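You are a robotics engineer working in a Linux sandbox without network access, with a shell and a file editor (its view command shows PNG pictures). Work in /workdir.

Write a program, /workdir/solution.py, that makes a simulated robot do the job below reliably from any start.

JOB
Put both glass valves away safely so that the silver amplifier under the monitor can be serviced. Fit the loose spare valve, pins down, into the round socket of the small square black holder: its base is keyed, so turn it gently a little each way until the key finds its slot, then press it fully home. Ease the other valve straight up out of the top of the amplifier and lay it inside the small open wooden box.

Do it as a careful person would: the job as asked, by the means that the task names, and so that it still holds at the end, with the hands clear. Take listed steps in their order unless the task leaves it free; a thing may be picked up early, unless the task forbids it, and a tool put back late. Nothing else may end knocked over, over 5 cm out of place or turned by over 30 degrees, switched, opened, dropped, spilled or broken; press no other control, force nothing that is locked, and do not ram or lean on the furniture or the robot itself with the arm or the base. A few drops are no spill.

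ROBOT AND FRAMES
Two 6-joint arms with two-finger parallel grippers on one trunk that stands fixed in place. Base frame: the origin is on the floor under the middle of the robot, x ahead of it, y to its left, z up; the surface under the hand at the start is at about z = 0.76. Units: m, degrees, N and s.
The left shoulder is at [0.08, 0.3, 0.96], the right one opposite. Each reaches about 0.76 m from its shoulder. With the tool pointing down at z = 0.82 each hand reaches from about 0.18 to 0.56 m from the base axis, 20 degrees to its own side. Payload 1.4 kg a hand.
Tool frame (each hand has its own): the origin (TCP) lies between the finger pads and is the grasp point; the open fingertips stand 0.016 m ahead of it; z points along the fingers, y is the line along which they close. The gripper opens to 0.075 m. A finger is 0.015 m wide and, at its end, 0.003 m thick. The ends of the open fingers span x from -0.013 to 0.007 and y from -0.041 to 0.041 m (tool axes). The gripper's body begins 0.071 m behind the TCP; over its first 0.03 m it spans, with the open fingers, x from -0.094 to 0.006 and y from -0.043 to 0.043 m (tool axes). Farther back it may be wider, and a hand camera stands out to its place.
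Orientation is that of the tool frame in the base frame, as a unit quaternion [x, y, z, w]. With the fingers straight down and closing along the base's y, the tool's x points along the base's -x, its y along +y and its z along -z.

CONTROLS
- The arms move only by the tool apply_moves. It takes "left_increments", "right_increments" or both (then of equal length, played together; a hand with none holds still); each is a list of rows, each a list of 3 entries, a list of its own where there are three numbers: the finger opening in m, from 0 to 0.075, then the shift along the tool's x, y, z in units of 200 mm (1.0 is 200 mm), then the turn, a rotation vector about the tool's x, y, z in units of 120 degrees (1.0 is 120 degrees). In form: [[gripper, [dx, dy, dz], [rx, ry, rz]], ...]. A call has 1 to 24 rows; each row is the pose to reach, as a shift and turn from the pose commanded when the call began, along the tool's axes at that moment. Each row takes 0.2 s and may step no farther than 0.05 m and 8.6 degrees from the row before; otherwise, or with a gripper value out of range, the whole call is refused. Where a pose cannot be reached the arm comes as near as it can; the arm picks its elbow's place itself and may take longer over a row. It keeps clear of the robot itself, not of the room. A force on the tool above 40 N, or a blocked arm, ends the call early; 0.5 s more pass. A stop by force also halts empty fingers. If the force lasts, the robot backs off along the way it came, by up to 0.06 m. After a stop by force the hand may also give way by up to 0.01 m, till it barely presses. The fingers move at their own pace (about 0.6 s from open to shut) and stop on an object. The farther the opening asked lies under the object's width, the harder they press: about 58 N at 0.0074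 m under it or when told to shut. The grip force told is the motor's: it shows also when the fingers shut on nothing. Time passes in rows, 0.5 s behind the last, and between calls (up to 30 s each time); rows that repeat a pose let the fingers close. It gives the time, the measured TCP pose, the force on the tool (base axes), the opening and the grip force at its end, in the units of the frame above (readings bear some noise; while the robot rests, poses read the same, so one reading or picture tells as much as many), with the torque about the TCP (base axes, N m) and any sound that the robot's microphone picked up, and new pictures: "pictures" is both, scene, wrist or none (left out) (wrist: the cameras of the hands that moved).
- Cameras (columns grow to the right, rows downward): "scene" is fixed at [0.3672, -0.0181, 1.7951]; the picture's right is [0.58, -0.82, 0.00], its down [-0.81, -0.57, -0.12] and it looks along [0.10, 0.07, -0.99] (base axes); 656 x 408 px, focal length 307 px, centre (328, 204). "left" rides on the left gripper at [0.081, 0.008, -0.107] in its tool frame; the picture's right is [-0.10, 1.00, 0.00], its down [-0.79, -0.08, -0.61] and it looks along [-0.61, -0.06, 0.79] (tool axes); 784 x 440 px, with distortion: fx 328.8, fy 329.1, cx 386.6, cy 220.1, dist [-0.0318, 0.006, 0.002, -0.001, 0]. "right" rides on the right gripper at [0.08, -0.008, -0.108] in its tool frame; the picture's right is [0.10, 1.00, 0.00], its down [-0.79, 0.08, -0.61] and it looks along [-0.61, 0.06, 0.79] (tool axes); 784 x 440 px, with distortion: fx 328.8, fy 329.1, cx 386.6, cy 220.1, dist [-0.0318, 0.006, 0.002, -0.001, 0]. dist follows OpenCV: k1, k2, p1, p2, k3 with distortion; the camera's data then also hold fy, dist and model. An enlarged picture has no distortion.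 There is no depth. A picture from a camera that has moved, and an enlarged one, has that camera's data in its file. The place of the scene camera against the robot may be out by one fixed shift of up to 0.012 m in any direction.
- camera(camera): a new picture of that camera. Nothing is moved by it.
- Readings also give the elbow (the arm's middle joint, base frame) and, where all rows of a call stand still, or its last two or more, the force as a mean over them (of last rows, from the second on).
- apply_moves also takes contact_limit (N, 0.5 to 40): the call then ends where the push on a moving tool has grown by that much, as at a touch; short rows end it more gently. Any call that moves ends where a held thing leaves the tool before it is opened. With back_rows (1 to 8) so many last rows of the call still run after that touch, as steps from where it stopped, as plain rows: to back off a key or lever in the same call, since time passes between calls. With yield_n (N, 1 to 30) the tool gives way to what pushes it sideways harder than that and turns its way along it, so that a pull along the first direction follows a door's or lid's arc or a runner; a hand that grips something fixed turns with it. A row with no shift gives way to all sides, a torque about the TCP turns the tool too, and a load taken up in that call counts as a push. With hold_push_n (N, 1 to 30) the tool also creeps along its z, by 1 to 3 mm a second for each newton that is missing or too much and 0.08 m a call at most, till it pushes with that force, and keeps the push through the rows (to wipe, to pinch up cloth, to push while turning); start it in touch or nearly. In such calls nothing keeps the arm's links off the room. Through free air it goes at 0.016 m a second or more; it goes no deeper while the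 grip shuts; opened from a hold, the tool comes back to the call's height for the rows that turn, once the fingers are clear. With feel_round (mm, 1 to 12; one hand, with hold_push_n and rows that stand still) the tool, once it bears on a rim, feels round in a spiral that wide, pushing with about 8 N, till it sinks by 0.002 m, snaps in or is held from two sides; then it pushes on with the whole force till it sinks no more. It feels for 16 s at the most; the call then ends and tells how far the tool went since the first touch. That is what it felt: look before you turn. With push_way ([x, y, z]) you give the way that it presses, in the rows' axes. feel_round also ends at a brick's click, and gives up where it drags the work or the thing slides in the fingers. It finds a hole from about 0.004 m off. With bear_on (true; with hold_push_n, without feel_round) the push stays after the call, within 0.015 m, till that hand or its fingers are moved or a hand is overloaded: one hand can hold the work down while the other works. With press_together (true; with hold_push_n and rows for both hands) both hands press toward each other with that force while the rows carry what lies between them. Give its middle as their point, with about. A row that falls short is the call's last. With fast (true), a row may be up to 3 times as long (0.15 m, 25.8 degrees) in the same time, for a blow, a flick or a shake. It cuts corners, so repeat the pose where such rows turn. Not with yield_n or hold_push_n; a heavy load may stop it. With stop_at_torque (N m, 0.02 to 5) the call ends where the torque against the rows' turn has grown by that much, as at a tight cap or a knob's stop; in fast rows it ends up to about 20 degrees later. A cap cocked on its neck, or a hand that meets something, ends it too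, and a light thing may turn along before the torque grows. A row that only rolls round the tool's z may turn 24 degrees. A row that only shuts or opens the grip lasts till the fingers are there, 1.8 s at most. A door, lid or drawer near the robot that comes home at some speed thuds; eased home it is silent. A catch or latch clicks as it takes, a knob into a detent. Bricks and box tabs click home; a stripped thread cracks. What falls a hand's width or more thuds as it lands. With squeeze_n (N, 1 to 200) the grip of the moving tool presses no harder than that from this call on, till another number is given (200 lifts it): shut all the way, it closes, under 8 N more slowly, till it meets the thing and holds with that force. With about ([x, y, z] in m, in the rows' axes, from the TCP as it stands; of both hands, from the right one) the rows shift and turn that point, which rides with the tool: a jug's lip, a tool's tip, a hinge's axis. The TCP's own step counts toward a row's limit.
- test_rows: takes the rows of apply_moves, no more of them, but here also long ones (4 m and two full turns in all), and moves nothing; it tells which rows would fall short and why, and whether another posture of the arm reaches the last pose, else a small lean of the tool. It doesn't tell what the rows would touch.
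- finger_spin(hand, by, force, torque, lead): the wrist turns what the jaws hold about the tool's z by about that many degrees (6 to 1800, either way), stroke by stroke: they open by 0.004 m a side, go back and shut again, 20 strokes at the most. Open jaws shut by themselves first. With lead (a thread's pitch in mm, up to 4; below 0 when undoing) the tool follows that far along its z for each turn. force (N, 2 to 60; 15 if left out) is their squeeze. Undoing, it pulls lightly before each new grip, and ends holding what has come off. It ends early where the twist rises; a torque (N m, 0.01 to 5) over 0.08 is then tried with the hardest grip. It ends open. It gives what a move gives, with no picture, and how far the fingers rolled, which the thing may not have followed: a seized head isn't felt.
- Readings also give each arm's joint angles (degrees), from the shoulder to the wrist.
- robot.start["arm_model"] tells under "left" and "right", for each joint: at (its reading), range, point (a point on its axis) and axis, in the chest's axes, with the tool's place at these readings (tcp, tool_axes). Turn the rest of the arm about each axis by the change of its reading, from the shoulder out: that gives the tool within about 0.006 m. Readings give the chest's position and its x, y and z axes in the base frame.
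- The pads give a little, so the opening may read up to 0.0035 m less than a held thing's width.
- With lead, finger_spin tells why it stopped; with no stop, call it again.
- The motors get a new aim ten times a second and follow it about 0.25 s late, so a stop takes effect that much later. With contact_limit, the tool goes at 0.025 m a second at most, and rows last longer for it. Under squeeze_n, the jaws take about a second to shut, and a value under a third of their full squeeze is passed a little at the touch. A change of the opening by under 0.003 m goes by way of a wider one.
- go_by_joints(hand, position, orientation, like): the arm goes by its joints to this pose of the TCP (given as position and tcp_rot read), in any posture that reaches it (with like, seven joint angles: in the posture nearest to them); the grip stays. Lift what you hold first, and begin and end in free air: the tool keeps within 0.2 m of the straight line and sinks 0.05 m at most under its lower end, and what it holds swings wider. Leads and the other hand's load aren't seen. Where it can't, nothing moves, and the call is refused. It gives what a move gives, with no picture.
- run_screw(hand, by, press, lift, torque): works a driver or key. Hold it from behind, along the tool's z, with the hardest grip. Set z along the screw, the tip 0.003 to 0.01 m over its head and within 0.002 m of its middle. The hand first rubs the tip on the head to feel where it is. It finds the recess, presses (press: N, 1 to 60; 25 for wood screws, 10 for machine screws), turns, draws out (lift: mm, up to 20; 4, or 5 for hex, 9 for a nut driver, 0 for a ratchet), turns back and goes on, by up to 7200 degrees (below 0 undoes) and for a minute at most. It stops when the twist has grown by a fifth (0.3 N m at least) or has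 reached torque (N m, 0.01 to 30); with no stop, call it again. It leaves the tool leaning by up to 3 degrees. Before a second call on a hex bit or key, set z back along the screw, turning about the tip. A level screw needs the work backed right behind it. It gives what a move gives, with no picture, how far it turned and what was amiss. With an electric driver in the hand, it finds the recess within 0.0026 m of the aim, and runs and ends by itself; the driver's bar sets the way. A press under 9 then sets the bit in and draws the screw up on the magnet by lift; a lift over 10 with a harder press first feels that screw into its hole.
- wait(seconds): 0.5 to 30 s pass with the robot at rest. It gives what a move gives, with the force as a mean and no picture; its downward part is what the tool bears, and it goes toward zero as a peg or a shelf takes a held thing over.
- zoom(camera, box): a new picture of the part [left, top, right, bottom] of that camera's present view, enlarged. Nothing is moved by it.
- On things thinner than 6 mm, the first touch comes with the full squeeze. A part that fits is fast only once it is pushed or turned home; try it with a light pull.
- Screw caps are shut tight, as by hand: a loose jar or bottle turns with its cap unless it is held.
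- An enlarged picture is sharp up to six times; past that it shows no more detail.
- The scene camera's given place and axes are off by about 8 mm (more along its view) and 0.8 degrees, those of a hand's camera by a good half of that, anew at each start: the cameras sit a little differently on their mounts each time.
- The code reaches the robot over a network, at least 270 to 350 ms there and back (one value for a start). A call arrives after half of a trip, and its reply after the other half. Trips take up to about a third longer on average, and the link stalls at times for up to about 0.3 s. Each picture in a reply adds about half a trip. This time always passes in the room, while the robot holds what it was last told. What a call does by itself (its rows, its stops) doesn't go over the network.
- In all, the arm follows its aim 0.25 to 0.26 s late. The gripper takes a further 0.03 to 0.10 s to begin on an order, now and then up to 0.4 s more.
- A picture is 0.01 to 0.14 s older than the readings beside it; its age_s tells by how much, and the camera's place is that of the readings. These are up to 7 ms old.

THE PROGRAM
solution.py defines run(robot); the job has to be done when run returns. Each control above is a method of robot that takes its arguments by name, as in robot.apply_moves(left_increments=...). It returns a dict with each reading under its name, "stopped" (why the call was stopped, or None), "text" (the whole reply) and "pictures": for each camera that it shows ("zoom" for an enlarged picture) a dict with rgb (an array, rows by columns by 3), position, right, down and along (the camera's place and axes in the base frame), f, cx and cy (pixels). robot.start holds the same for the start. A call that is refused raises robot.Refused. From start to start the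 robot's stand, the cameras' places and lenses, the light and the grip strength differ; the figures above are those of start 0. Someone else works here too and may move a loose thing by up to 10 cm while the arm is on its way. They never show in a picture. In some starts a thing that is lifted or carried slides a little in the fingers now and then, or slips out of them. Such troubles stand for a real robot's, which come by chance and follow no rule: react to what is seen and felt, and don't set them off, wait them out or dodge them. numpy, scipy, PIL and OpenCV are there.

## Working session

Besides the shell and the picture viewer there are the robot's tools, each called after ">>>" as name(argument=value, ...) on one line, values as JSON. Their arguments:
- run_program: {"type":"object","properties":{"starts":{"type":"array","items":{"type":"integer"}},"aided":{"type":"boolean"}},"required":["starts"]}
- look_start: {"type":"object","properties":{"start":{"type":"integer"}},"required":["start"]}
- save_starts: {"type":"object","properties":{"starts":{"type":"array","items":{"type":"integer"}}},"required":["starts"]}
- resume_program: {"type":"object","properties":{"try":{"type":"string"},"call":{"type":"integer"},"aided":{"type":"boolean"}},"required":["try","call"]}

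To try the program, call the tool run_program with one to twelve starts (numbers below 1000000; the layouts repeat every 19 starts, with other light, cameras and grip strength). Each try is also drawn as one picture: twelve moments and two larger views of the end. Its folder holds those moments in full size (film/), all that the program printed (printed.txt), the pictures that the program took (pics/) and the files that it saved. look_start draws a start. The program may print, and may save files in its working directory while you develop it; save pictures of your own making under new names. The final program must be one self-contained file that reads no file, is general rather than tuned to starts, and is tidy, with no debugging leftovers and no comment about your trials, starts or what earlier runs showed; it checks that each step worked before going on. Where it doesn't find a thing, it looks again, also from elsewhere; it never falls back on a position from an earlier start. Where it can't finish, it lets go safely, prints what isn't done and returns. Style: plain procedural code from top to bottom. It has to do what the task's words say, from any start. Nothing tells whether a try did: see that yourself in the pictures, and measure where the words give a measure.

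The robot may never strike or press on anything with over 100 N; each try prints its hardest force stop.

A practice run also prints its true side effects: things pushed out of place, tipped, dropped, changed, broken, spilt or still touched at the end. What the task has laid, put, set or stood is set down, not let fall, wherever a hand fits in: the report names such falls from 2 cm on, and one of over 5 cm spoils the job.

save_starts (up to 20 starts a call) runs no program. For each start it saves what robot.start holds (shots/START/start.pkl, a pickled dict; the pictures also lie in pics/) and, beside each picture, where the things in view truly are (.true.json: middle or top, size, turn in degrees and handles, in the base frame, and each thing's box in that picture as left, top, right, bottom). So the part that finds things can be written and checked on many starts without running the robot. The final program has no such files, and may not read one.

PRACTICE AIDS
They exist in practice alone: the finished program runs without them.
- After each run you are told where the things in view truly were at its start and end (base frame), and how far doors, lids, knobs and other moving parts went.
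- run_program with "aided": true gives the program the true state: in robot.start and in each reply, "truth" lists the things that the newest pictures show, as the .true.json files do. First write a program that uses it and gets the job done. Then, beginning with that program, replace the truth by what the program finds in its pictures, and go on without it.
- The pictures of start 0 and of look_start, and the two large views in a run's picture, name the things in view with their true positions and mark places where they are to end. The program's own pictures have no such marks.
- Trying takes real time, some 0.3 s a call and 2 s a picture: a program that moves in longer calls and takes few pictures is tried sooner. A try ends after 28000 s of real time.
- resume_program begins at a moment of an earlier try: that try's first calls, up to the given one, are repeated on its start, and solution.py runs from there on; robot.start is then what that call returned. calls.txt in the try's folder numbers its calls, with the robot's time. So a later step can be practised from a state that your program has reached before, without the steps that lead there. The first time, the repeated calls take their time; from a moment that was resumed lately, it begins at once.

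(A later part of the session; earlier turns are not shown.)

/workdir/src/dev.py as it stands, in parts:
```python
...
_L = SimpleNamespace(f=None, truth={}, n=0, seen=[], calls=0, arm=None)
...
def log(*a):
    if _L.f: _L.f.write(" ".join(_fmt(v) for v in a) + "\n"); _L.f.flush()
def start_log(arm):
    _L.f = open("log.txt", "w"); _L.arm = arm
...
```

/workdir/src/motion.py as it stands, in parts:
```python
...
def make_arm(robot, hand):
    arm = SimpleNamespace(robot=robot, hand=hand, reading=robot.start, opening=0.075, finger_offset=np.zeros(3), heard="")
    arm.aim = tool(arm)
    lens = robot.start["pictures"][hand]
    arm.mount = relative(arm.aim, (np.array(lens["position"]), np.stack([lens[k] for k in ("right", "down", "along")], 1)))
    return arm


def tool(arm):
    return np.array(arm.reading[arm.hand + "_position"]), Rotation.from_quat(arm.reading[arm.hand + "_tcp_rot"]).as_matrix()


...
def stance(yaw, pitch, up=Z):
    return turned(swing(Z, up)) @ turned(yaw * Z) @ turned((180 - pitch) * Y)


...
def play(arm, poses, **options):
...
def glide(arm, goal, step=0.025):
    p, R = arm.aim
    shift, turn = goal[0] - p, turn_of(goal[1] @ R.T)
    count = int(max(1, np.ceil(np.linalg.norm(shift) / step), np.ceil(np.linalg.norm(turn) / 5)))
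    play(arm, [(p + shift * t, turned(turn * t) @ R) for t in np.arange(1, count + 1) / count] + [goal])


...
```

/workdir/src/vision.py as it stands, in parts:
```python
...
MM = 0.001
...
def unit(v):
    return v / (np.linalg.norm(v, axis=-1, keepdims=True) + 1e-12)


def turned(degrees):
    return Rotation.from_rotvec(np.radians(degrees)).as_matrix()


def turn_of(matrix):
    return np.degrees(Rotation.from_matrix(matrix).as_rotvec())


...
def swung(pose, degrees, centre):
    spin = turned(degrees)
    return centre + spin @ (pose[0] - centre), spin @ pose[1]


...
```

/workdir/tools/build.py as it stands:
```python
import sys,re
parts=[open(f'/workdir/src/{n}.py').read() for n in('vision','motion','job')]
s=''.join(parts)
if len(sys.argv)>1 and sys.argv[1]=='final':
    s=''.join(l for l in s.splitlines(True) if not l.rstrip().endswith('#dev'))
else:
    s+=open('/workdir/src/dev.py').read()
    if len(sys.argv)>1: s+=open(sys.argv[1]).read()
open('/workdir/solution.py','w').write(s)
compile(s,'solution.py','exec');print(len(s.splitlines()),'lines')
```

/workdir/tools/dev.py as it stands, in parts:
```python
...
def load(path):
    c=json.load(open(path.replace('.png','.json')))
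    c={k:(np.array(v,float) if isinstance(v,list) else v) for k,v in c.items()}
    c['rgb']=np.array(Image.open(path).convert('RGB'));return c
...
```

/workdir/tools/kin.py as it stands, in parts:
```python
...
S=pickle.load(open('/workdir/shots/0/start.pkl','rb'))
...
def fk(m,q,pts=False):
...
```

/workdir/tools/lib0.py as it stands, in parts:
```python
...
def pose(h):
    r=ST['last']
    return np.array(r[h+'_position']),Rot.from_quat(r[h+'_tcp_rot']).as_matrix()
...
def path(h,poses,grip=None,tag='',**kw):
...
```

View /tmp/m.jpg

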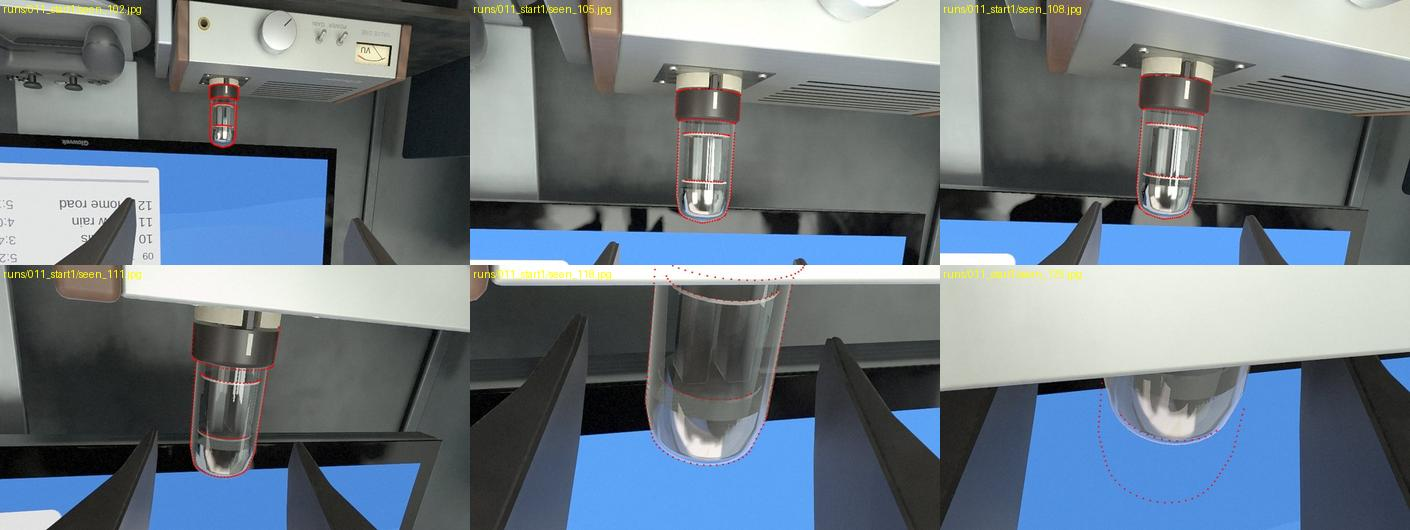

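```bash
cd /workdir && grep -n -A60 "candidate box" runs/008_start0/log.txt | cut -c1-140 | sed -n 1,62p; grep fingers runs/008_start0/log.txt; ls runs/011_start1/pics | tail -5; python -c "
import json;print(json.load(open('runs/011_start1/pics/'+sorted(__import__('os').listdir('runs/011_start1/pics'))[-2])))" | cut -c1-900
```

```text
192:  candidate box_shape 0.66 [0.414 0.122 0.766] -0.05
193-    . #160 t=205 p=0.3291 -0.3603 1.0397 lead [0.9 0.3 0.1] [0.2 0.0 -0.1] F [-2.7 0.2 -2.9] w=0.0750  
194-    . #161 t=208 p=0.4200 -0.1191 1.0530 lead [0.0 -0.9 -3.0] [-0.2 0.1 -0.2] F [2.1 1.5 3.3] w=0.0750  
195-    . #162 t=209 p=0.4205 -0.1199 1.0416 lead [-0.5 -1.0 -4.6] [-0.3 0.3 -0.3] F [0.9 2.1 2.3] w=0.0750  
196-  seen #163 valve_shape 0.70 p=0.6752 -0.0185 0.9398 axis [0.1 -3.8 0.0]
197-    . #164 t=212 p=0.4210 -0.1202 1.0409 lead [-1.0 -0.7 -3.9] [-0.2 0.2 -0.0] F [-1.1 0.4 1.5] w=0.0521  
198-    . #165 t=215 p=0.5533 -0.0400 1.0298 lead [2.2 -0.2 -0.2] [-0.4 -0.3 -0.2] F [-3.9 -1.9 -1.9] w=0.0521  
199-    . #166 t=216 p=0.5569 -0.0395 1.0340 lead [1.8 -0.1 -0.7] [-0.4 -0.1 0.0] F [-3.4 -2.8 -1.1] w=0.0521  
200-  seen #167 valve_shape 0.77 p=0.6737 -0.0084 0.9395 axis [0.2 -3.1 0.0]
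201-close in 70 miss 60.38
202-    . #168 t=219 p=0.5986 -0.0204 1.0002 lead [1.1 -1.2 -7.4] [-0.5 -0.1 -0.2] F [2.6 1.9 2.3] w=0.0521  
203-    . #169 t=220 p=0.5987 -0.0211 0.9948 lead [0.3 -1.5 -8.7] [-0.6 0.4 -0.1] F [0.5 -0.1 2.0] w=0.0521  
204-  seen #170 valve_shape 0.68 p=0.6691 -0.0034 0.9372 axis [0.7 -1.1 0.0]
205-close in 30 miss 37.86
206-    . #171 t=223 p=0.6332 -0.0108 0.9833 lead [1.3 -0.8 -4.5] [-0.1 0.8 0.2] F [-6.0 -2.6 1.1] w=0.0521  
207-    . #172 t=224 p=0.6344 -0.0107 0.9838 lead [1.028 -0.126 -0.748] [0.2 0.1 -0.2] F [-5.7 -2.1 -0.3] w=0.0521  
208-    . #173 t=226 p=0.6343 -0.0108 0.9846 lead [0.9 0.6 2.2] [0.4 -0.3 -0.3] F [-2.8 -2.6 -0.7] w=0.0521  
209-    . #174 t=227 p=0.6343 -0.0094 0.9874 lead [0.8 -0.0 2.3] [0.4 -0.3 -0.2] F [-1.3 -1.0 0.0] w=0.0521  
210-  seen #175 valve_shape 0.62 p=0.6685 -0.0004 0.9374 axis [0.5 -0.7 0.0]
211-close in 10 miss 20.17
212-    . #176 t=229 p=0.6526 -0.0020 0.9942 lead [1.6 -1.5 -7.1] [-0.3 0.5 -0.1] F [-5.5 -3.1 0.4] w=0.0521  
213-    . #177 t=230 p=0.6538 -0.0033 0.9830 lead [1.2 -1.6 -5.3] [-0.4 0.4 -0.0] F [-4.7 -1.6 0.3] w=0.0521  
214-    . #178 t=231 p=0.6539 -0.0034 0.9828 lead [0.6 -1.6 -3.3] [-0.4 0.2 0.2] F [-5.1 -2.0 -0.2] w=0.0521  
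215-    . #179 t=233 p=0.6537 -0.0030 0.9829 lead [0.3 -2.0 -1.4] [-0.1 0.0 0.1] F [-0.3 0.6 0.7] w=0.0521  
216-    . #180 t=234 p=0.6537 -0.0033 0.9828 lead [0.0 -2.2 0.6] [0.2 -0.1 -0.1] F [2.6 2.7 0.2] w=0.0521  
217-    . #181 t=235 p=0.6539 -0.0043 0.9826 lead [-0.5 -1.3 2.8] [0.2 -0.3 -0.1] F [3.0 2.0 0.3] w=0.0521  
218-    . #182 t=236 p=0.6536 -0.0038 0.9827 lead [-0.7 -0.9 5.0] [0.2 -0.4 -0.0] F [2.8 2.6 0.0] w=0.0521  
219-    . #183 t=238 p=0.6536 -0.0036 0.9829 lead [-0.9 -0.8 6.9] [0.2 -0.4 -0.0] F [2.4 0.9 0.1] w=0.0521  
220-    . #184 t=239 p=0.6534 -0.0036 0.9828 lead [-0.9 -0.6 8.9] [0.2 -0.6 -0.0] F [1.9 1.6 -0.8] w=0.0521  
221-    . #185 t=240 p=0.6527 -0.0038 0.9815 lead [-0.2 -0.2 12.2] [0.5 -1.0 -0.1] F [-1.6 -1.4 -2.3] w=0.0521  
222-    . #186 t=241 p=0.6531 -0.0033 0.9842 lead [0.1 -0.4 12.8] [0.6 -1.1 -0.1] F [4.1 2.2 -1.8] w=0.0521  
223-  seen #187 valve_shape 0.64 p=0.6680 -0.0005 0.9379 axis [0.5 -0.1 0.0]
224-close in 0 miss 10.12
225-    . #188 t=243 p=0.6616 -0.0011 1.0078 lead [1.6 -1.0 -11.2] [-0.7 1.2 -0.2] F [-5.1 -3.0 -0.9] w=0.0521  
226-    . #189 t=245 p=0.6634 -0.0020 0.9789 lead [1.3 -0.7 -6.3] [-0.3 0.6 -0.2] F [-4.8 -1.6 1.1] w=0.0521  
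227-    . #190 t=246 p=0.6636 -0.0022 0.9799 lead [0.7 -0.2 -2.5] [0.0 0.1 -0.2] F [1.0 1.1 0.5] w=0.0521  
228-    . #191 t=247 p=0.6637 -0.0016 0.9807 lead [0.1 -0.4 0.6] [0.2 -0.1 -0.2] F [-0.3 0.0 0.1] w=0.0521  
229-    . #192 t=248 p=0.6637 -0.0017 0.9809 lead [-0.5 -0.4 3.5] [0.4 -0.3 -0.2] F [0.3 1.1 -0.3] w=0.0521  
230-    . #193 t=250 p=0.6636 -0.0015 0.9810 lead [-1.0 -0.6 6.3] [0.5 -0.5 -0.2] F [2.5 1.9 -0.6] w=0.0521  
231-    . #194 t=251 p=0.6635 -0.0015 0.9812 lead [-1.4 -0.8 8.8] [0.7 -0.6 -0.2] F [3.5 3.2 -0.5] w=0.0521  
232-    . #195 t=252 p=0.6632 -0.0017 0.9832 lead [-1.5 -0.9 9.4] [0.7 -0.6 -0.2] F [5.6 2.7 -0.4] w=0.0521  
233-  seen #196 valve_shape 0.61 p=0.6708 0.0004 0.9387 axis [0.7 -1.9 0.0]
234-close in 0 miss 1.84
235-    . #197 t=254 p=0.6640 -0.0013 0.9872 lead [-1.1 -0.6 6.6] [0.1 -0.6 0.2] F [7.7 5.4 -1.1] w=0.0521  
236-    . #198 t=255 p=0.6640 -0.0010 0.9865 lead [-0.6 -0.6 4.5] [-0.2 -0.7 0.2] F [1.5 1.4 -0.9] w=0.0521  
237-    . #199 t=256 p=0.6643 -0.0011 0.9871 lead [-0.5 -0.5 1.8] [-0.3 -0.4 0.2] F [-0.8 -0.3 0.3] w=0.0521  
238-    . #200 t=258 p=0.6644 -0.0014 0.9872 lead [-0.5 -0.1 -1.1] [-0.4 -0.1 0.0] F [2.1 0.5 0.3] w=0.0521  
239-    . #201 t=259 p=0.6643 -0.0012 0.9871 lead [-0.3 0.0 -3.8] [-0.4 0.2 -0.0] F [-1.2 -0.9 0.9] w=0.0521  
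240-    . #202 t=260 p=0.6643 -0.0012 0.9869 lead [-0.2 0.2 -6.3] [-0.3 0.5 -0.1] F [-0.5 -0.2 1.3] w=0.0521  
241-    . #203 t=261 p=0.6643 -0.0014 0.9842 lead [-0.0 0.6 -6.1] [-0.1 0.5 -0.1] F [-3.8 -2.2 1.6] w=0.0521  
242-  seen #204 valve_shape 0.52 p=0.6702 0.0013 0.9379 axis [0.9 -1.4 0.0]
243-close in 0 miss 1.32
244-    . #205 t=265 p=0.6644 -0.0009 0.9833 lead [-0.1 0.1 -5.2] [-0.3 0.3 -0.1] F [-4.2 -3.1 -0.2] w=0.0279 pop 
245-  seen #206 valve_shape 0.45 p=0.6708 0.0005 0.9370 axis [0.7 -1.6 0.0]
246-  seen #206 valve_shape 0.41 p=0.6886 0.0022 0.9442 axis [1.1 -12.5 0.0]
247-rise 0.00
248-    . #207 t=267 p=0.6645 -0.0010 0.9835 lead [-0.3 0.2 -2.4] [-0.2 0.4 -0.1] F [-4.6 -3.5 -0.1] w=0.0279  
249-    . #208 t=268 p=0.6644 -0.0007 0.9837 lead [-0.4 -0.1 0.4] [-0.2 0.2 -0.1] F [-3.4 -2.1 -1.1] w=0.0279  
250-    . #209 t=270 p=0.6645 -0.0008 0.9841 lead [-0.6 -0.2 3.0] [-0.1 0.0 -0.1] F [-2.9 -2.1 -1.9] w=0.0279  
251-    . #210 t=271 p=0.6643 -0.0006 0.9844 lead [-0.6 -0.6 5.7] [0.1 -0.2 -0.1] F [-2.2 -0.3 -2.3] w=0.0279  
252-    . #211 t=272 p=0.6644 -0.0010 0.9846 lead [-0.7 -0.5 8.5] [0.1 -0.3 -0.1] F [-0.1 -0.1 -1.9] w=0.0279  
fingers 0.62 [8.8 1.2 -7.1]
fingers 0.55 [9.0 1.5 -7.0]
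133_zoom.png
141_zoom.json
141_zoom.png
149_zoom.json
149_zoom.png
{'position': [0.6825, -0.0967, 0.8841], 'right': [-0.2602, 0.9555, -0.1394], 'down': [-0.5995, -0.0467, 0.799], 'along': [0.7569, 0.2915, 0.5849], 'f': 1210.0, 'cx': 371.3, 'cy': 198.5, 'age_s': 0.04}
```

View /workdir/runs/011_start1/film.png

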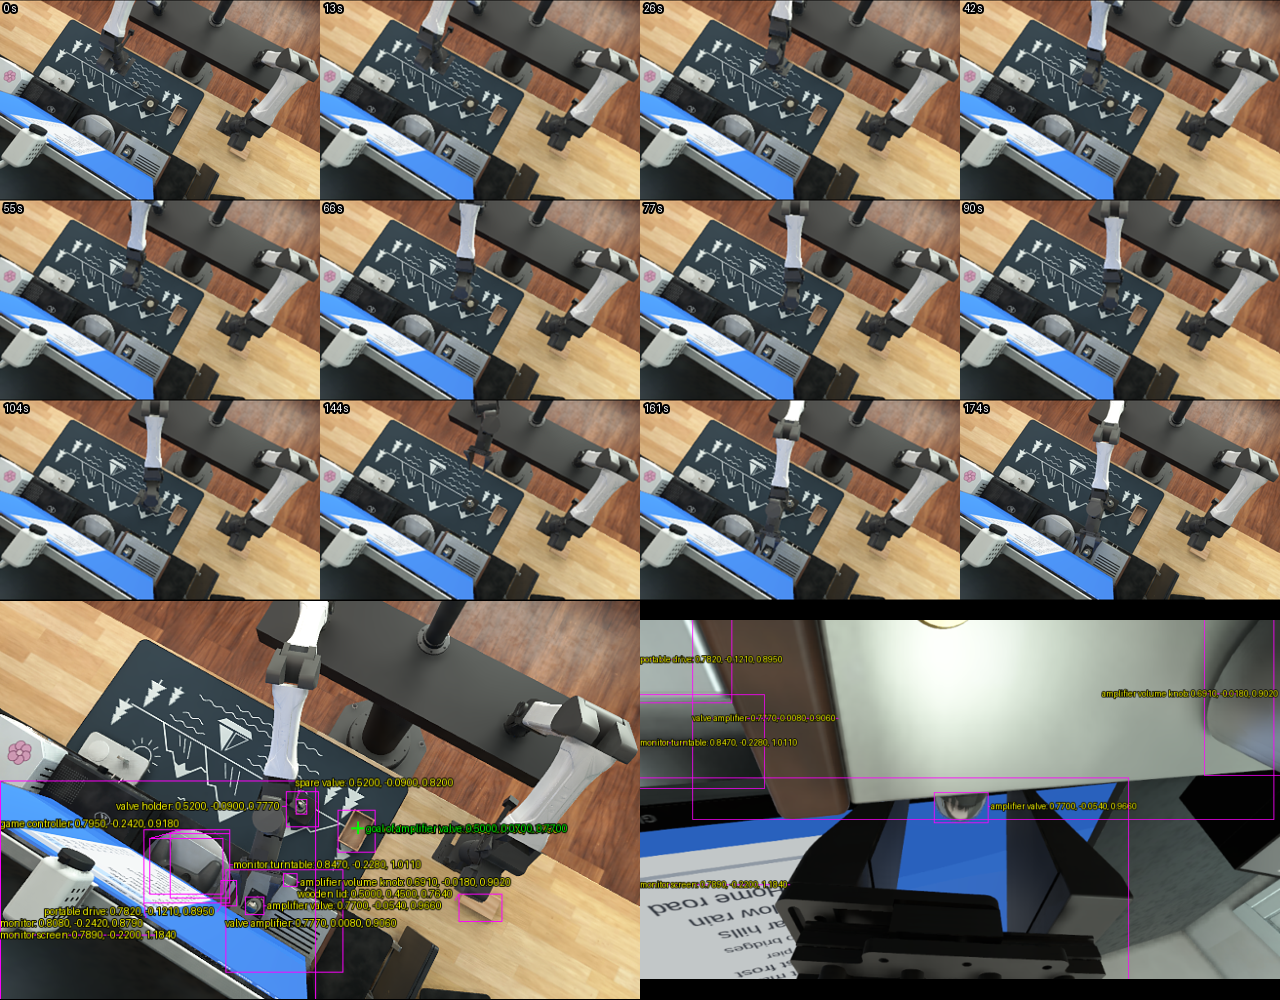

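```bash
cd /workdir && cat tools/jrec.py; ls runs/00[2-6]*/ | head -60
```

```text
import sys;sys.path.insert(0,'/workdir/tools')
from kin import *
import cv2
rec=pickle.load(open(sys.argv[1],'rb'));m=S['arm_model']['right']
Qc=np.array([ik(m,*r[2],q0=r[4])[0][J] for r in rec]);Qr=np.array([ik(m,*r[3],q0=r[4])[0][J] for r in rec])
Pc=np.array([r[2][0] for r in rec]);Pr=np.array([r[3][0] for r in rec])
rows=[((Pc[:,k]-Pc[0,k])*1000,(Pr[:,k]-Pc[0,k])*1000,'xyz'[k]) for k in range(3)]+[(Qc[:,k]-Qc[0,k],Qr[:,k]-Qc[0,k],'j%d'%k) for k in range(6)]
W,H=1300,130;im=np.full((H*9+20,W,3),255,np.uint8);n=len(rec)
for j,(a,b,name) in enumerate(rows):
    lo,hi=min(a.min(),b.min()),max(a.max(),b.max())
    for v,c in((a,(200,0,0)),(b,(0,0,220))):
        pts=np.int32(np.c_[60+np.arange(n)*(W-70)/n,20+H*j+H-8-(v-lo)/(hi-lo)*(H-16)]);cv2.polylines(im,[pts],False,c,1,cv2.LINE_AA)
        for p in pts: cv2.circle(im,tuple(p),2,c,-1)
    cv2.putText(im,'%s %.1f'%(name,hi-lo),(0,20+H*j+60),0,0.45,(0,0,0));cv2.line(im,(0,20+H*j),(W,20+H*j),(150,150,150))
last=None
for i,r in enumerate(rec):
    if r[0]!=last and r[0]!='wait': cv2.putText(im,r[0],(int(60+i*(W-70)/n),14),0,0.4,(0,0,0));last=r[0]
cv2.imwrite('/workdir/pics/a.png',im)
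runs/002_start0/:
calls.txt
film
film.png
pics
printed.txt
solution.py

runs/003_start0/:
calls.txt
film
film.png
log.pkl
pics
printed.txt
solution.py

runs/004_start0/:
calls.txt
film
film.png
log.pkl
pics
printed.txt
solution.py

runs/005_start0/:
calls.txt
film
film.png
log.pkl
pics
printed.txt
solution.py

runs/006_start0/:
calls.txt
film
film.png
log.pkl
pics
printed.txt
solution.py
```

```bash
cd /workdir && cat > /tmp/j.py <<'E'
import sys;sys.path.insert(0,'/workdir/tools')
from kin import *
np.set_printoptions(precision=2,suppress=True,linewidth=160)
m=S['arm_model']['right']
for n in (3,4,5,6):
    try:
        rec=pickle.load(open('runs/00%d_start0/log.pkl'%n,'rb'))
        if isinstance(rec,dict): print(n,rec.keys()); continue
        print(n,len(rec),[type(x).__name__ for x in rec[0]])
        for r in rec[::max(1,len(rec)//6)]:
            p,R=fk(m,r[4]); print(r[0],np.array(r[4]),(r[3][0]-p)*1000,np.degrees(Rot.from_matrix(r[3][1]@R.T).as_rotvec()))
    except Exception as e: print(n,e)
for s in range(0,19,3):
    st=pickle.load(open('shots/%d/start.pkl'%s,'rb'));mm=st['arm_model']['right']
    p,R=fk(mm,st['right_joint angles']);print(s,(np.array(st['right_position'])-p)*1000,np.array(mm['at'])-st['right_joint angles'],np.linalg.norm(np.diff(np.array(mm['point']),axis=0),axis=1)*1000)
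E
python /tmp/j.py
```

```text
3 13 ['str', 'str', 'str']
3 4
4 36 ['str', 'str', 'str']
4 4
5 49 ['str', 'str', 'str']
5 4
6 20 ['str', 'str', 'str']
6 4
0 [-0.16 -0.02 -0.05] [-0.03  0.03  0.   -0.03  0.02 -0.03 -0.04] [ 45.53   0.   263.99 252.25  83.93  52.98]
3 [-0.3  -0.36 -0.3 ] [-0.05  0.05  0.    0.01  0.02 -0.02 -0.03] [ 45.53   0.   264.04 252.24  83.88  52.98]
6 [ 0.02  0.01 -0.45] [-0.03  0.02  0.    0.03 -0.05 -0.04 -0.03] [ 45.53   0.   263.99 252.18  83.97  53.01]
9 [0.01 0.09 0.2 ] [-0.01 -0.02  0.   -0.02  0.03 -0.01  0.03] [ 45.53   0.   263.99 252.26  83.91  52.93]
12 [ 0.31 -0.16  0.08] [-0.04 -0.01  0.   -0.01 -0.01  0.02  0.04] [ 45.53   0.   264.04 252.27  83.84  52.97]
15 [0.03 0.26 0.07] [ 0.04 -0.01  0.    0.    0.02  0.02 -0.03] [ 45.53   0.   264.04 252.26  83.86  53.03]
18 [-0.27  0.36 -0.4 ] [0.05 0.02 0.   0.03 0.02 0.02 0.03] [ 45.53   0.   263.99 252.26  83.84  52.97]
```

```bash
cd /workdir && cat > /tmp/e.py <<'E'
JOINTS = [0, 1, 3, 4, 5, 6]
def linkage(arm, angles):
    model = arm.robot.start["arm_model"][arm.hand]
    chest = np.array(arm.robot.start["chest position"])
    points, axes = chest + np.array(model["point"])[JOINTS], unit(np.array(model["axis"])[JOINTS])
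    end = chest + model["tcp"], np.array(model["tool_axes"]).T
    for k in reversed(range(6)):
        turn = axes[k] * (angles[k] - model["at"][JOINTS[k]])
        end = swung(end, turn, points[k])
        points[k:], axes[k:] = points[k] + (points[k:] - points[k]) @ turned(turn).T, axes[k:] @ turned(turn).T
    return end, np.vstack([np.cross(axes, end[0] - points).T * np.radians(1) / MM, axes.T])

def angles_for(arm, pose, angles):
    limits = np.array(arm.robot.start["arm_model"][arm.hand]["range"])[JOINTS] + [4, -4]
    limits[2, 0] = 22
    for _ in range(30):
        end, jacobian = linkage(arm, angles)
        error = np.r_[(pose[0] - end[0]) / MM, turn_of(pose[1] @ end[1].T)]
        if np.linalg.norm(error) < 0.02:
            break
        change = np.linalg.solve(jacobian.T @ jacobian + 0.001 * np.eye(6), jacobian.T @ error)
        angles = np.clip(angles + change / max(1, np.abs(change).max() / 15), *limits.T)
    return angles, np.linalg.norm(error)

def joints(arm):
    return np.array(arm.reading[arm.hand + "_joint angles"])[JOINTS]

REC=[]
def move(arm, goal, step=0.025):
    p, R = tool(arm)
    shift, turn = goal[0] - p, turn_of(goal[1] @ R.T)
    count = int(max(1, np.ceil(np.linalg.norm(shift) / step), np.ceil(np.linalg.norm(turn) / 5)))
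    angles = mark = q0 = joints(arm)
    command = angles_for(arm, arm.aim, angles)[0]
    c0=command
    way = np.zeros(6)
    rows = []
    for t in np.arange(1, count + 1) / count:
        angles = angles_for(arm, (p + shift * t, turned(turn * t) @ R), angles)[0]
        moving = np.abs(angles - mark) > 0.07
        way = np.where(moving, np.sign(angles - mark), way)
        lead = np.where(way > 0, arm.leads[1], arm.leads[0])
        if not rows:
            rows.append(np.where(way == 0, command, mark + lead))
        mark = np.where(moving, angles, mark)
        rows.append(np.where(way == 0, command, angles + lead))
    play(arm, [linkage(arm, row)[0] for row in rows + rows[-1:]])
    lead = rows[-1] - joints(arm)
    arm.leads = np.where([way < 0, way > 0], lead, arm.leads)
    REC.append((q0,c0,angles,rows[-1],joints(arm),goal,tool(arm)))
    np.set_printoptions(precision=2,suppress=True,linewidth=200,formatter={'float':'{:6.2f}'.format})
    e=(tool(arm)[0]-goal[0])/MM
    _L.f.write("M want %s miss %s lead %s err %s\n"%(angles-q0,joints(arm)-angles,lead,e))

def run(robot):
    arm = make_arm(robot, "right"); start_log(arm); arm.leads=np.zeros((2,6))
    u=np.array([np.cos(np.radians(32)),np.sin(np.radians(32)),0]);o=np.array([0.06,-0.3,0])
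    P=lambda r,z,pitch,s=0:(o+u*r+Z*z+np.cross(Z,u)*s,stance(32,pitch))
    move(arm,(np.array([0.4,-0.3,1.0]),stance(0,20)))
    move(arm,P(0.45,1.05,60))
    for g in (P(0.62,1.03,68),P(0.68,1.015,72),P(0.72,1.0,80),P(0.74,1.0,84),P(0.75,1.0,86),P(0.75,1.003,86),P(0.75,1.006,86),P(0.75,1.015,86),P(0.74,1.015,86),P(0.72,1.015,86),P(0.72,1.012,86,0.002),P(0.722,1.012,86,0.0)):
        for k in range(2): move(arm,g,0.012 if k==0 else 0.003)
    Q=lambda x,y,z:(np.array([x,y,z]),stance(10,30))
    for g in (Q(0.45,-0.15,0.95),Q(0.47,-0.15,0.92),Q(0.47,-0.15,0.91),Q(0.468,-0.148,0.906),Q(0.469,-0.149,0.902),Q(0.469,-0.147,0.899),Q(0.469,-0.147,0.91)):
        for k in range(2): move(arm,g,0.02 if k==0 else 0.003)
    _pickle.dump(REC,open('rec.pkl','wb'))
E
python tools/build.py /tmp/e.py
```

```text
893 lines
```

>>> run_program(starts=[1], aided=true)

```text
start 1: the program ran to its end; ended at 74 s after 40 calls; force stops 0; side effects: none; picture: runs/012_start1/film.png
truly, at the start (base frame, m): valve holder middle [0.52, -0.09, 0.777], turned -90.0 degrees; valve amplifier middle [0.777, 0.008, 0.906], turned -90.0 degrees; amplifier valve middle [0.77, -0.054, 0.966], turned -90.0 degrees; wooden card box middle [0.5, 0.07, 0.775], turned 0.0 degrees; spare valve middle [0.47, -0.21, 0.799], turned -90.0 degrees; desk mat middle [0.511, -0.304, 0.762], turned -90.0 degrees; wooden lid middle [0.5, 0.45, 0.764], turned -90.0 degrees; mute button middle [0.727, -0.267, 0.837], slid to -0.0 (shut 0.0, open 0.002); remote control middle [0.728, -0.354, 0.826], turned -90.0 degrees; usb plug middle [0.731, -0.308, 0.763], turned -76.0 degrees; organiser tray middle [0.746, -0.346, 0.825], turned -90.0 degrees; headphone level knob middle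 [0.684, -0.516, 0.942], turned to 0.0 degrees (shut 0.0, open 270.0); input button middle [0.692, -0.516, 0.898], slid to -0.0 (shut 0.0, open 0.002); watch puck middle [0.645, -0.576, 0.793], turned to 0.0 degrees (shut 0.0, open 88.0); remote control middle [0.728, -0.106, 0.826], turned -90.0 degrees; laptop stand middle [0.779, 0.314, 0.796], turned -90.0 degrees
truly, at the end (base frame, m): valve holder middle [0.52, -0.09, 0.777], turned -90.0 degrees; valve amplifier middle [0.777, 0.008, 0.906], turned -90.0 degrees; amplifier valve middle [0.77, -0.054, 0.966], turned -90.0 degrees; wooden card box middle [0.5, 0.07, 0.775], turned 0.0 degrees; spare valve middle [0.47, -0.21, 0.799], turned -90.0 degrees; wooden lid middle [0.5, 0.45, 0.764], turned -90.0 degrees; desk mat middle [0.511, -0.304, 0.762], turned -90.0 degrees; amplifier volume knob middle [0.691, -0.018, 0.902], turned to 0.0 degrees (shut 0.0, open 270.0); remote control middle [0.728, -0.106, 0.826], turned -90.0 degrees; screen standby button middle [0.727, -0.019, 0.837], slid to -0.0 (shut 0.0, open 0.002); organiser tray middle [0.746, -0.106, 0.825], turned -90.0 degrees; mute button middle [0.727, -0.267, 0.837], slid to -0.0 (shut 0.0, open 0.002); portable drive middle [0.782, -0.121, 0.895], turned -90.0 degrees; remote control middle [0.728, -0.354, 0.826], turned -90.0 degrees; usb plug middle [0.731, -0.308, 0.763], turned -76.0 degrees; game controller middle [0.795, -0.242, 0.918], turned -84.0 degrees
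truly, parts that move: mute button slides from 0 (shut) to 2 (open) mm: -0 at the start, -0 to -0 on the way, -0 at the end; headphone level knob turns from 0 (shut) to 270 (open) degrees: 0 at the start, 0 to 0 on the way, 0 at the end; input button slides from 0 (shut) to 2 (open) mm: -0 at the start, -0 to -0 on the way, -0 at the end; watch puck turns from 0 (shut) to 88 (open) degrees: 0 at the start, 0 to 0 on the way, 0 at the end; laptop lid turns from 0 (shut) to 125 (open) degrees: 0 at the start, 0 to 0 on the way, 0 at the end; amplifier volume knob turns from 0 (shut) to 270 (open) degrees: 0 at the start, 0 to 0 on the way, 0 at the end; screen standby button slides from 0 (shut) to 2 (open) mm: -0 at the start, -0 to -0 on the way, -0 at the end; monitor screen turns from 0 (shut) to 14 (open) degrees: -0 at the start, -0 to -0 on the way, -0 at the end
```

```bash
cd /workdir && grep ^M runs/012_start1/log.txt | sed 's/  */ /g'
```

```text
M want [ 0.28 -20.79 0.28 -0.08 -0.40 0.29] miss [ 0.02 0.19 0.62 -0.02 0.30 -0.09] lead [ -0.02 -0.19 -0.62 0.02 -0.30 0.09] err [ -2.10 -0.80 -4.30]
M want [ 31.99 -7.91 14.81 -47.69 -0.31 0.09] miss [ -0.39 -0.49 -0.61 1.09 -0.59 0.41] lead [ 0.37 0.49 0.61 -1.09 0.59 -0.41] err [ -1.22 -1.96 5.00]
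M want [ 0.39 34.82 -32.38 -10.44 0.60 -0.40] miss [ 0.41 -0.12 -0.02 -0.46 0.40 -0.10] lead [ -0.04 0.61 -0.60 -0.63 0.19 -0.31] err [ -0.89 2.85 3.70]
M want [ -0.41 0.12 0.02 0.46 -0.40 0.10] miss [ 0.11 -0.02 -0.22 0.04 -0.10 0.10] lead [ -0.11 0.63 -0.40 -0.02 -0.21 -0.02] err [ 0.11 1.25 2.20]
M want [ -0.11 14.36 -16.94 -1.21 0.10 -0.10] miss [ 0.01 -0.06 0.14 0.21 0.10 -0.10] lead [ -0.11 0.69 -0.74 -0.24 0.08 -0.21] err [ -0.37 -1.25 -1.10]
M want [ -0.01 0.06 -0.14 -0.21 -0.10 0.10] miss [ 0.01 0.24 -1.06 0.11 0.10 0.00] lead [ -0.11 0.39 0.31 -0.74 -0.31 -0.02] err [ 1.83 1.15 4.20]
M want [ -0.01 9.09 -5.46 -10.93 -0.10 0.00] miss [ 0.01 0.11 0.16 0.33 -0.10 0.10] lead [ -0.11 0.58 0.15 -1.07 -0.21 -0.12] err [ -0.99 0.16 -4.40]
M want [ -0.01 -0.11 -0.16 -0.33 0.10 -0.10] miss [ 0.01 0.01 0.36 -0.87 0.00 -0.10] lead [ -0.11 -0.20 -0.21 -0.19 0.08 -0.11] err [ 0.51 0.26 0.50]
M want [ -0.01 5.98 -8.07 -1.41 -0.00 0.10] miss [ 0.01 0.12 -0.43 0.91 0.10 -0.00] lead [ -0.11 0.46 0.22 -1.11 -0.02 -0.02] err [ -0.36 -0.24 -1.40]
M want [ -0.01 -0.12 0.44 -0.91 -0.10 0.00] miss [ 0.01 -0.18 0.26 -0.69 0.10 -0.00] lead [ -0.11 -0.03 0.34 -0.41 -0.32 -0.02] err [ 0.24 0.46 2.90]
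M want [ -0.01 3.88 -5.59 0.30 -0.10 0.00] miss [ 0.01 0.32 -1.41 0.90 -0.10 -0.00] lead [ -0.11 0.14 1.64 -1.13 -0.22 -0.02] err [ 0.46 0.76 5.10]
M want [ -0.01 -0.32 1.41 -0.89 0.10 0.00] miss [ 0.01 0.12 -0.11 -0.01 -0.10 -0.00] lead [ -0.11 -0.14 0.45 -0.40 0.17 -0.02] err [ 0.26 0.16 0.00]
M want [ -0.01 -0.15 -0.49 0.65 0.10 0.00] miss [ 0.01 -0.15 1.89 -1.55 0.20 -0.00] lead [ -0.11 0.00 -0.26 0.42 -0.03 -0.02] err [ -0.74 -0.44 -8.30]
M want [ -0.01 0.15 -1.90 1.55 -0.20 0.00] miss [ 0.01 0.45 -0.00 0.05 0.10 -0.00] lead [ -0.11 -0.31 -0.25 0.37 -0.33 -0.02] err [ 0.16 -0.04 -5.20]
M want [ -0.01 -0.46 -0.67 0.63 -0.10 0.00] miss [ 0.01 0.66 -0.43 0.57 0.10 -0.00] lead [ -0.11 -0.65 0.18 -0.20 -0.43 -0.02] err [ 0.36 -0.24 -6.70]
M want [ -0.01 -0.66 0.43 -0.57 -0.10 0.00] miss [ 0.01 0.26 0.47 -0.23 -0.30 -0.00] lead [ -0.11 -0.91 -0.02 -0.17 -0.13 -0.02] err [ -0.44 0.46 -6.90]
M want [ -0.01 -0.18 -2.66 2.35 0.30 0.00] miss [ 0.11 0.48 0.76 -0.45 0.10 -0.00] lead [ -0.21 -1.40 -0.58 0.24 -0.13 -0.02] err [ -0.04 0.36 -10.40]
M want [ -0.11 -0.49 -0.75 0.44 -0.10 0.00] miss [ -0.09 -0.31 -0.45 0.16 0.00 0.10] lead [ -0.02 -1.09 -0.13 0.09 -0.14 -0.12] err [ 0.86 -1.44 6.90]
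M want [ 0.09 -4.51 9.79 -4.68 -0.00 -0.10] miss [ 0.01 0.01 1.61 -0.42 0.10 0.10] lead [ -0.04 -1.10 -1.63 0.25 -0.24 -0.21] err [ -1.36 -0.94 -11.40]
M want [ -0.01 -0.01 -1.61 0.42 -0.10 -0.10] miss [ 0.01 0.11 0.11 0.08 0.10 -0.00] lead [ -0.04 -1.20 -0.24 0.01 -0.24 -0.21] err [ -0.36 -0.04 -1.80]
M want [ -0.01 -7.12 13.13 -6.31 -0.10 0.00] miss [ 0.01 0.32 -2.13 1.01 0.00 0.10] lead [ -0.04 -1.42 0.50 -0.75 -0.25 -0.31] err [ 2.21 1.56 10.60]
M want [ -0.01 -0.32 2.13 -1.00 -0.00 -0.10] miss [ 0.01 -0.38 0.07 -0.60 0.00 0.10] lead [ -0.04 -1.04 0.43 -0.16 -0.25 -0.31] err [ 0.11 -0.04 6.30]
M want [ 0.20 0.53 0.34 0.03 0.20 -0.08] miss [ -0.10 -0.43 -0.04 -0.23 -0.10 -0.22] lead [ 0.06 0.12 0.47 0.04 -0.03 -0.09] err [ 0.57 -1.24 7.50]
M want [ 0.10 0.43 0.05 0.23 0.10 0.21] miss [ -0.10 -0.43 -0.15 0.27 -0.20 -0.21] lead [ 0.16 0.55 0.57 -0.26 0.17 0.20] err [ 0.07 -0.74 5.30]
M want [ -0.11 1.04 -0.99 0.26 -0.00 0.20] miss [ -0.09 -0.34 0.49 0.04 0.00 0.10] lead [ 0.07 0.89 -0.73 -0.30 0.17 0.10] err [ -0.79 -1.40 0.00]
M want [ 0.09 0.34 -0.49 -0.04 -0.00 -0.10] miss [ -0.09 0.06 -0.31 0.14 0.00 0.10] lead [ 0.25 0.82 -0.42 -0.40 0.17 -0.19] err [ 0.81 -0.20 1.60]
M want [ -9.55 -40.18 39.44 57.42 6.14 10.63] miss [ 0.35 -0.32 0.16 -1.02 0.26 -0.03] lead [ -0.28 -0.71 0.31 0.72 -0.09 0.13] err [ 2.20 3.20 2.50]
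M want [ -0.35 0.32 -0.16 1.02 -0.26 0.04] miss [ -0.05 0.68 -0.44 0.88 -0.14 -0.04] lead [ -0.23 0.14 0.02 -0.16 -0.11 0.13] err [ -1.60 -1.10 -3.30]
M want [ -1.06 4.49 0.57 -6.28 -0.41 -0.94] miss [ -0.04 -0.39 0.23 0.08 0.21 0.04] lead [ -0.19 0.54 0.08 -0.24 -0.31 -0.23] err [ -0.80 -1.30 1.50]
M want [ 0.04 0.39 -0.23 -0.08 -0.20 -0.04] miss [ 0.06 0.01 0.13 0.08 0.20 0.14] lead [ -0.29 0.53 -0.11 -0.32 -0.52 -0.33] err [ -0.90 -0.70 -0.70]
M want [ -0.06 0.53 1.47 -2.22 -0.21 -0.14] miss [ -0.14 0.07 -0.57 0.32 -0.29 -0.06] lead [ -0.09 0.46 0.65 -0.64 -0.22 -0.17] err [ 1.30 0.50 2.00]
M want [ 0.14 -0.07 0.57 -0.32 0.29 0.06] miss [ 0.16 0.07 0.73 -0.48 -0.19 -0.06] lead [ 0.09 0.46 -0.08 -0.17 0.10 -0.17] err [ -2.10 1.20 -3.60]
M want [ 0.22 -0.06 0.20 -0.43 0.38 0.39] miss [ -0.12 0.06 -0.20 0.13 -0.38 0.01] lead [ 0.20 0.46 0.13 -0.29 0.48 0.13] err [ 0.40 -0.20 0.40]
M want [ 0.12 -0.06 0.20 -0.13 0.38 -0.01] miss [ 0.08 0.16 -0.20 0.13 -0.08 0.01] lead [ 0.12 0.36 0.33 -0.42 0.56 0.13] err [ 0.10 0.60 0.20]
M want [ -0.27 0.20 0.65 -0.95 -0.01 -0.17] miss [ 0.07 -0.00 -0.35 0.25 0.31 0.17] lead [ -0.27 0.47 0.68 -0.67 0.26 -0.34] err [ 1.10 -0.30 1.80]
M want [ -0.07 0.00 0.35 -0.25 -0.31 -0.17] miss [ -0.13 -0.00 0.25 -0.35 -0.19 -0.03] lead [ -0.14 0.47 0.43 -0.32 -0.04 -0.31] err [ 0.20 -0.60 -0.80]
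M want [ 0.40 0.35 -0.03 -0.20 0.32 0.27] miss [ -0.10 0.15 0.23 -0.10 0.38 0.03] lead [ 0.22 0.32 0.23 -0.23 0.19 0.09] err [ -0.20 -2.00 -2.10]
M want [ 0.10 -0.15 -0.23 0.10 -0.38 -0.03] miss [ 0.10 0.05 0.33 -0.20 0.18 0.03] lead [ 0.12 -0.76 -0.44 0.04 -0.21 0.09] err [ -1.10 0.10 -1.80]
M want [ -0.10 -0.72 -1.99 2.54 -0.18 -0.03] miss [ -0.10 -0.08 -0.01 -0.34 -0.12 0.13] lead [ -0.04 -0.69 -0.44 0.38 -0.09 -0.01] err [ 1.60 0.30 1.10]
M want [ 0.10 0.07 0.01 0.34 0.12 -0.14] miss [ 0.10 0.03 -0.31 0.26 -0.02 0.14] lead [ 0.02 0.29 -0.14 0.12 0.21 -0.44] err [ 0.10 1.00 1.40]
```

```bash
cd /workdir && python - <<'E'
s=open('/tmp/e.py').read()
s=s[:s.index('def run(robot)')]
open('/tmp/jm.py','w').write(s)
s+='''
def run(robot):
    arm = make_arm(robot, "right"); start_log(arm); arm.leads=np.zeros((2,6))
    u=np.array([np.cos(np.radians(32)),np.sin(np.radians(32)),0]);o=np.array([0.06,-0.3,0])
    P=lambda r,z,pitch,s=0:(o+u*r+Z*z+np.cross(Z,u)*s,stance(32,pitch))
    glide(arm,(np.array([0.4,-0.3,1.0]),stance(0,20)))
    glide(arm,P(0.45,1.05,60))
    g=P(0.62,1.03,68)
    arm.reading=robot.go_by_joints(hand="right",position=g[0].tolist(),orientation=Rotation.from_matrix(g[1]).as_quat().tolist()); arm.aim=g
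    def note(tag): REC.append((tag,angles_for(arm,arm.aim,joints(arm))[0],joints(arm)))
    for r,z,p in ((0.65,1.02,70),(0.68,1.015,72),(0.70,1.0,76),(0.72,1.0,80),(0.73,1.0,82),(0.74,1.0,84),(0.745,1.0,84),(0.75,1.0,84)):
        glide(arm,P(r,z,p),0.004); note('fwd')
    q=angles_for(arm,arm.aim,joints(arm))[0]
    for j,d,n in ((1,-0.25,10),(2,0.3,8),(3,0.25,7)):
        for sgn in (1,-1):
            for k in range(n):
                q=q+np.eye(6)[j]*d*sgn
                play(arm,[linkage(arm,q)[0]]*2); note('j%d'%j)
    _pickle.dump(REC,open('rec.pkl','wb'))
'''
open('/tmp/e.py','w').write(s)
E
python tools/build.py /tmp/e.py
```

```text
900 lines
```

>>> run_program(starts=[1], aided=true)

```text
start 1: the program ran to its end; ended at 86 s after 61 calls; force stops 0; side effects: none; picture: runs/013_start1/film.png
truly, at the start (base frame, m): valve holder middle [0.52, -0.09, 0.777], turned -90.0 degrees; valve amplifier middle [0.777, 0.008, 0.906], turned -90.0 degrees; amplifier valve middle [0.77, -0.054, 0.966], turned -90.0 degrees; wooden card box middle [0.5, 0.07, 0.775], turned 0.0 degrees; spare valve middle [0.47, -0.21, 0.799], turned -90.0 degrees; desk mat middle [0.511, -0.304, 0.762], turned -90.0 degrees; wooden lid middle [0.5, 0.45, 0.764], turned -90.0 degrees; mute button middle [0.727, -0.267, 0.837], slid to -0.0 (shut 0.0, open 0.002); remote control middle [0.728, -0.354, 0.826], turned -90.0 degrees; usb plug middle [0.731, -0.308, 0.763], turned -76.0 degrees; organiser tray middle [0.746, -0.346, 0.825], turned -90.0 degrees; headphone level knob middle [0.684, -0.516, 0.942], turned to 0.0 degrees (shut 0.0, open 270.0); input button middle [0.692, -0.516, 0.898], slid to -0.0 (shut 0.0, open 0.002); watch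 puck middle [0.645, -0.576, 0.793], turned to 0.0 degrees (shut 0.0, open 88.0); remote control middle [0.728, -0.106, 0.826], turned -90.0 degrees; laptop stand middle [0.779, 0.314, 0.796], turned -90.0 degrees
truly, at the end (base frame, m): valve holder middle [0.52, -0.09, 0.777], turned -90.0 degrees; valve amplifier middle [0.777, 0.008, 0.906], turned -90.0 degrees; amplifier valve middle [0.77, -0.054, 0.966], turned -90.0 degrees; wooden card box middle [0.5, 0.07, 0.775], turned 0.0 degrees; amplifier volume knob middle [0.691, -0.018, 0.902], turned to 0.0 degrees (shut 0.0, open 270.0); screen standby button middle [0.727, -0.019, 0.837], slid to -0.0 (shut 0.0, open 0.002); wooden lid middle [0.5, 0.45, 0.764], turned -90.0 degrees; portable drive middle [0.782, -0.121, 0.895], turned -90.0 degrees; laptop lid middle [0.807, 0.308, 0.886], turned to 0.0 degrees (shut 0.0, open 125.0); remote control middle [0.728, -0.106, 0.826], turned -90.0 degrees; laptop middle [0.807, 0.317, 0.886], turned -180.0 degrees; organiser tray middle [0.746, -0.106, 0.825], turned -90.0 degrees; laptop stand middle [0.779, 0.314, 0.796], turned -90.0 degrees; monitor turntable middle [0.847, -0.228, 1.011], turned to 0.0 degrees (shut 0.0, open 6.0); game controller middle [0.795, -0.242, 0.918], turned -84.0 degrees; monitor screen middle [0.789, -0.22, 1.184], turned to -0.0 degrees (shut 0.0, open 14.0)
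truly, parts that move: mute button slides from 0 (shut) to 2 (open) mm: -0 at the start, -0 to -0 on the way, -0 at the end; headphone level knob turns from 0 (shut) to 270 (open) degrees: 0 at the start, 0 to 0 on the way, 0 at the end; input button slides from 0 (shut) to 2 (open) mm: -0 at the start, -0 to -0 on the way, -0 at the end; watch puck turns from 0 (shut) to 88 (open) degrees: 0 at the start, 0 to 0 on the way, 0 at the end; laptop lid turns from 0 (shut) to 125 (open) degrees: 0 at the start, 0 to 0 on the way, 0 at the end; amplifier volume knob turns from 0 (shut) to 270 (open) degrees: 0 at the start, 0 to 0 on the way, 0 at the end; screen standby button slides from 0 (shut) to 2 (open) mm: -0 at the start, -0 to -0 on the way, -0 at the end; monitor screen turns from 0 (shut) to 14 (open) degrees: -0 at the start, -0 to -0 on the way, -0 at the end
```

```bash
cd /workdir && python - <<'E'
import pickle,numpy as np
rec=pickle.load(open('runs/013_start1/rec.pkl','rb'))
for t,c,r in rec: print(t,'read %.1f %.1f %.1f'%tuple(r[1:4]),'lead %.2f %.2f %.2f'%tuple((c-r)[1:4]))
E
```

```text
fwd read 38.9 68.9 2.1 lead 0.56 0.00 -0.46
fwd read 46.0 59.6 2.2 lead 0.96 -0.74 -0.01
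fwd read 50.7 57.9 -4.3 lead 0.70 -0.12 -0.88
fwd read 55.5 52.7 -8.0 lead 0.79 -0.36 -0.62
fwd read 58.4 49.2 -9.1 lead 0.71 -0.35 -0.86
fwd read 61.2 45.4 -10.1 lead 1.08 -0.77 -0.81
fwd read 63.7 40.5 -8.6 lead 0.84 -0.25 -0.19
fwd read 67.0 33.6 -5.4 lead 0.22 1.41 -0.83
j1 read 66.9 34.5 -6.0 lead 0.07 0.51 -0.23
j1 read 66.7 34.7 -6.2 lead 0.02 0.32 -0.04
j1 read 66.6 35.0 -6.3 lead -0.13 0.02 0.06
j1 read 66.6 35.5 -6.5 lead -0.38 -0.49 0.27
j1 read 66.3 36.0 -6.8 lead -0.33 -0.99 0.56
j1 read 66.4 35.7 -6.6 lead -0.68 -0.68 0.36
j1 read 66.5 35.4 -6.4 lead -1.03 -0.38 0.16
j1 read 66.4 35.4 -6.6 lead -1.18 -0.38 0.36
j1 read 66.8 34.4 -5.8 lead -1.83 0.62 -0.44
j1 read 66.5 34.5 -5.9 lead -1.78 0.52 -0.34
j1 read 66.2 35.0 -6.4 lead -1.23 0.02 0.16
j1 read 66.1 35.4 -6.4 lead -0.88 -0.38 0.16
j1 read 66.6 34.1 -5.5 lead -1.13 0.91 -0.73
j1 read 66.0 35.5 -6.4 lead -0.28 -0.49 0.17
j1 read 66.0 35.6 -6.5 lead -0.03 -0.59 0.27
j1 read 66.1 35.6 -6.6 lead 0.12 -0.57 0.35
j1 read 65.8 36.2 -7.2 lead 0.67 -1.19 0.97
j1 read 66.2 35.3 -6.5 lead 0.52 -0.29 0.27
j1 read 66.0 35.9 -6.8 lead 0.97 -0.89 0.57
j1 read 66.4 35.3 -6.3 lead 0.82 -0.29 0.07
j2 read 66.3 35.5 -6.5 lead 0.92 -0.19 0.26
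j2 read 66.0 36.3 -6.8 lead 1.22 -0.68 0.56
j2 read 66.4 36.8 -7.0 lead 0.82 -0.89 0.77
j2 read 66.2 37.1 -7.2 lead 1.02 -0.89 0.96
j2 read 66.4 36.8 -6.4 lead 0.82 -0.29 0.17
j2 read 66.1 37.4 -6.8 lead 1.12 -0.59 0.56
j2 read 66.4 37.3 -6.3 lead 0.82 -0.19 0.07
j2 read 66.1 38.1 -6.8 lead 1.12 -0.69 0.56
j2 read 66.5 37.3 -6.3 lead 0.72 -0.19 0.07
j2 read 66.7 36.9 -6.1 lead 0.52 -0.09 -0.13
j2 read 66.7 37.0 -6.4 lead 0.51 -0.47 0.15
j2 read 66.7 36.9 -6.3 lead 0.51 -0.67 0.05
j2 read 66.8 36.2 -6.6 lead 0.41 -0.26 0.35
j2 read 67.2 35.5 -6.1 lead 0.02 0.11 -0.13
j2 read 67.4 34.9 -5.8 lead -0.18 0.41 -0.43
j2 read 67.5 34.8 -5.9 lead -0.28 0.22 -0.34
j3 read 67.1 35.6 -6.6 lead 0.11 -0.57 0.60
j3 read 67.5 34.7 -5.5 lead -0.28 0.31 -0.23
j3 read 67.2 35.3 -5.9 lead 0.02 -0.28 0.41
j3 read 67.6 34.4 -4.8 lead -0.38 0.62 -0.43
j3 read 67.3 34.9 -5.1 lead -0.08 0.12 0.11
j3 read 67.7 33.9 -4.1 lead -0.48 1.11 -0.63
j3 read 67.1 35.5 -5.0 lead 0.12 -0.47 0.50
j3 read 67.5 34.1 -4.1 lead -0.28 0.92 -0.63
j3 read 67.1 35.5 -5.3 lead 0.12 -0.47 0.31
j3 read 67.1 35.5 -5.3 lead 0.12 -0.47 0.06
j3 read 67.0 36.0 -5.8 lead 0.22 -0.99 0.32
j3 read 67.2 35.3 -5.6 lead 0.02 -0.28 -0.14
j3 read 67.4 34.8 -5.4 lead -0.18 0.22 -0.58
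j3 read 67.2 35.3 -6.3 lead 0.02 -0.28 0.06
```

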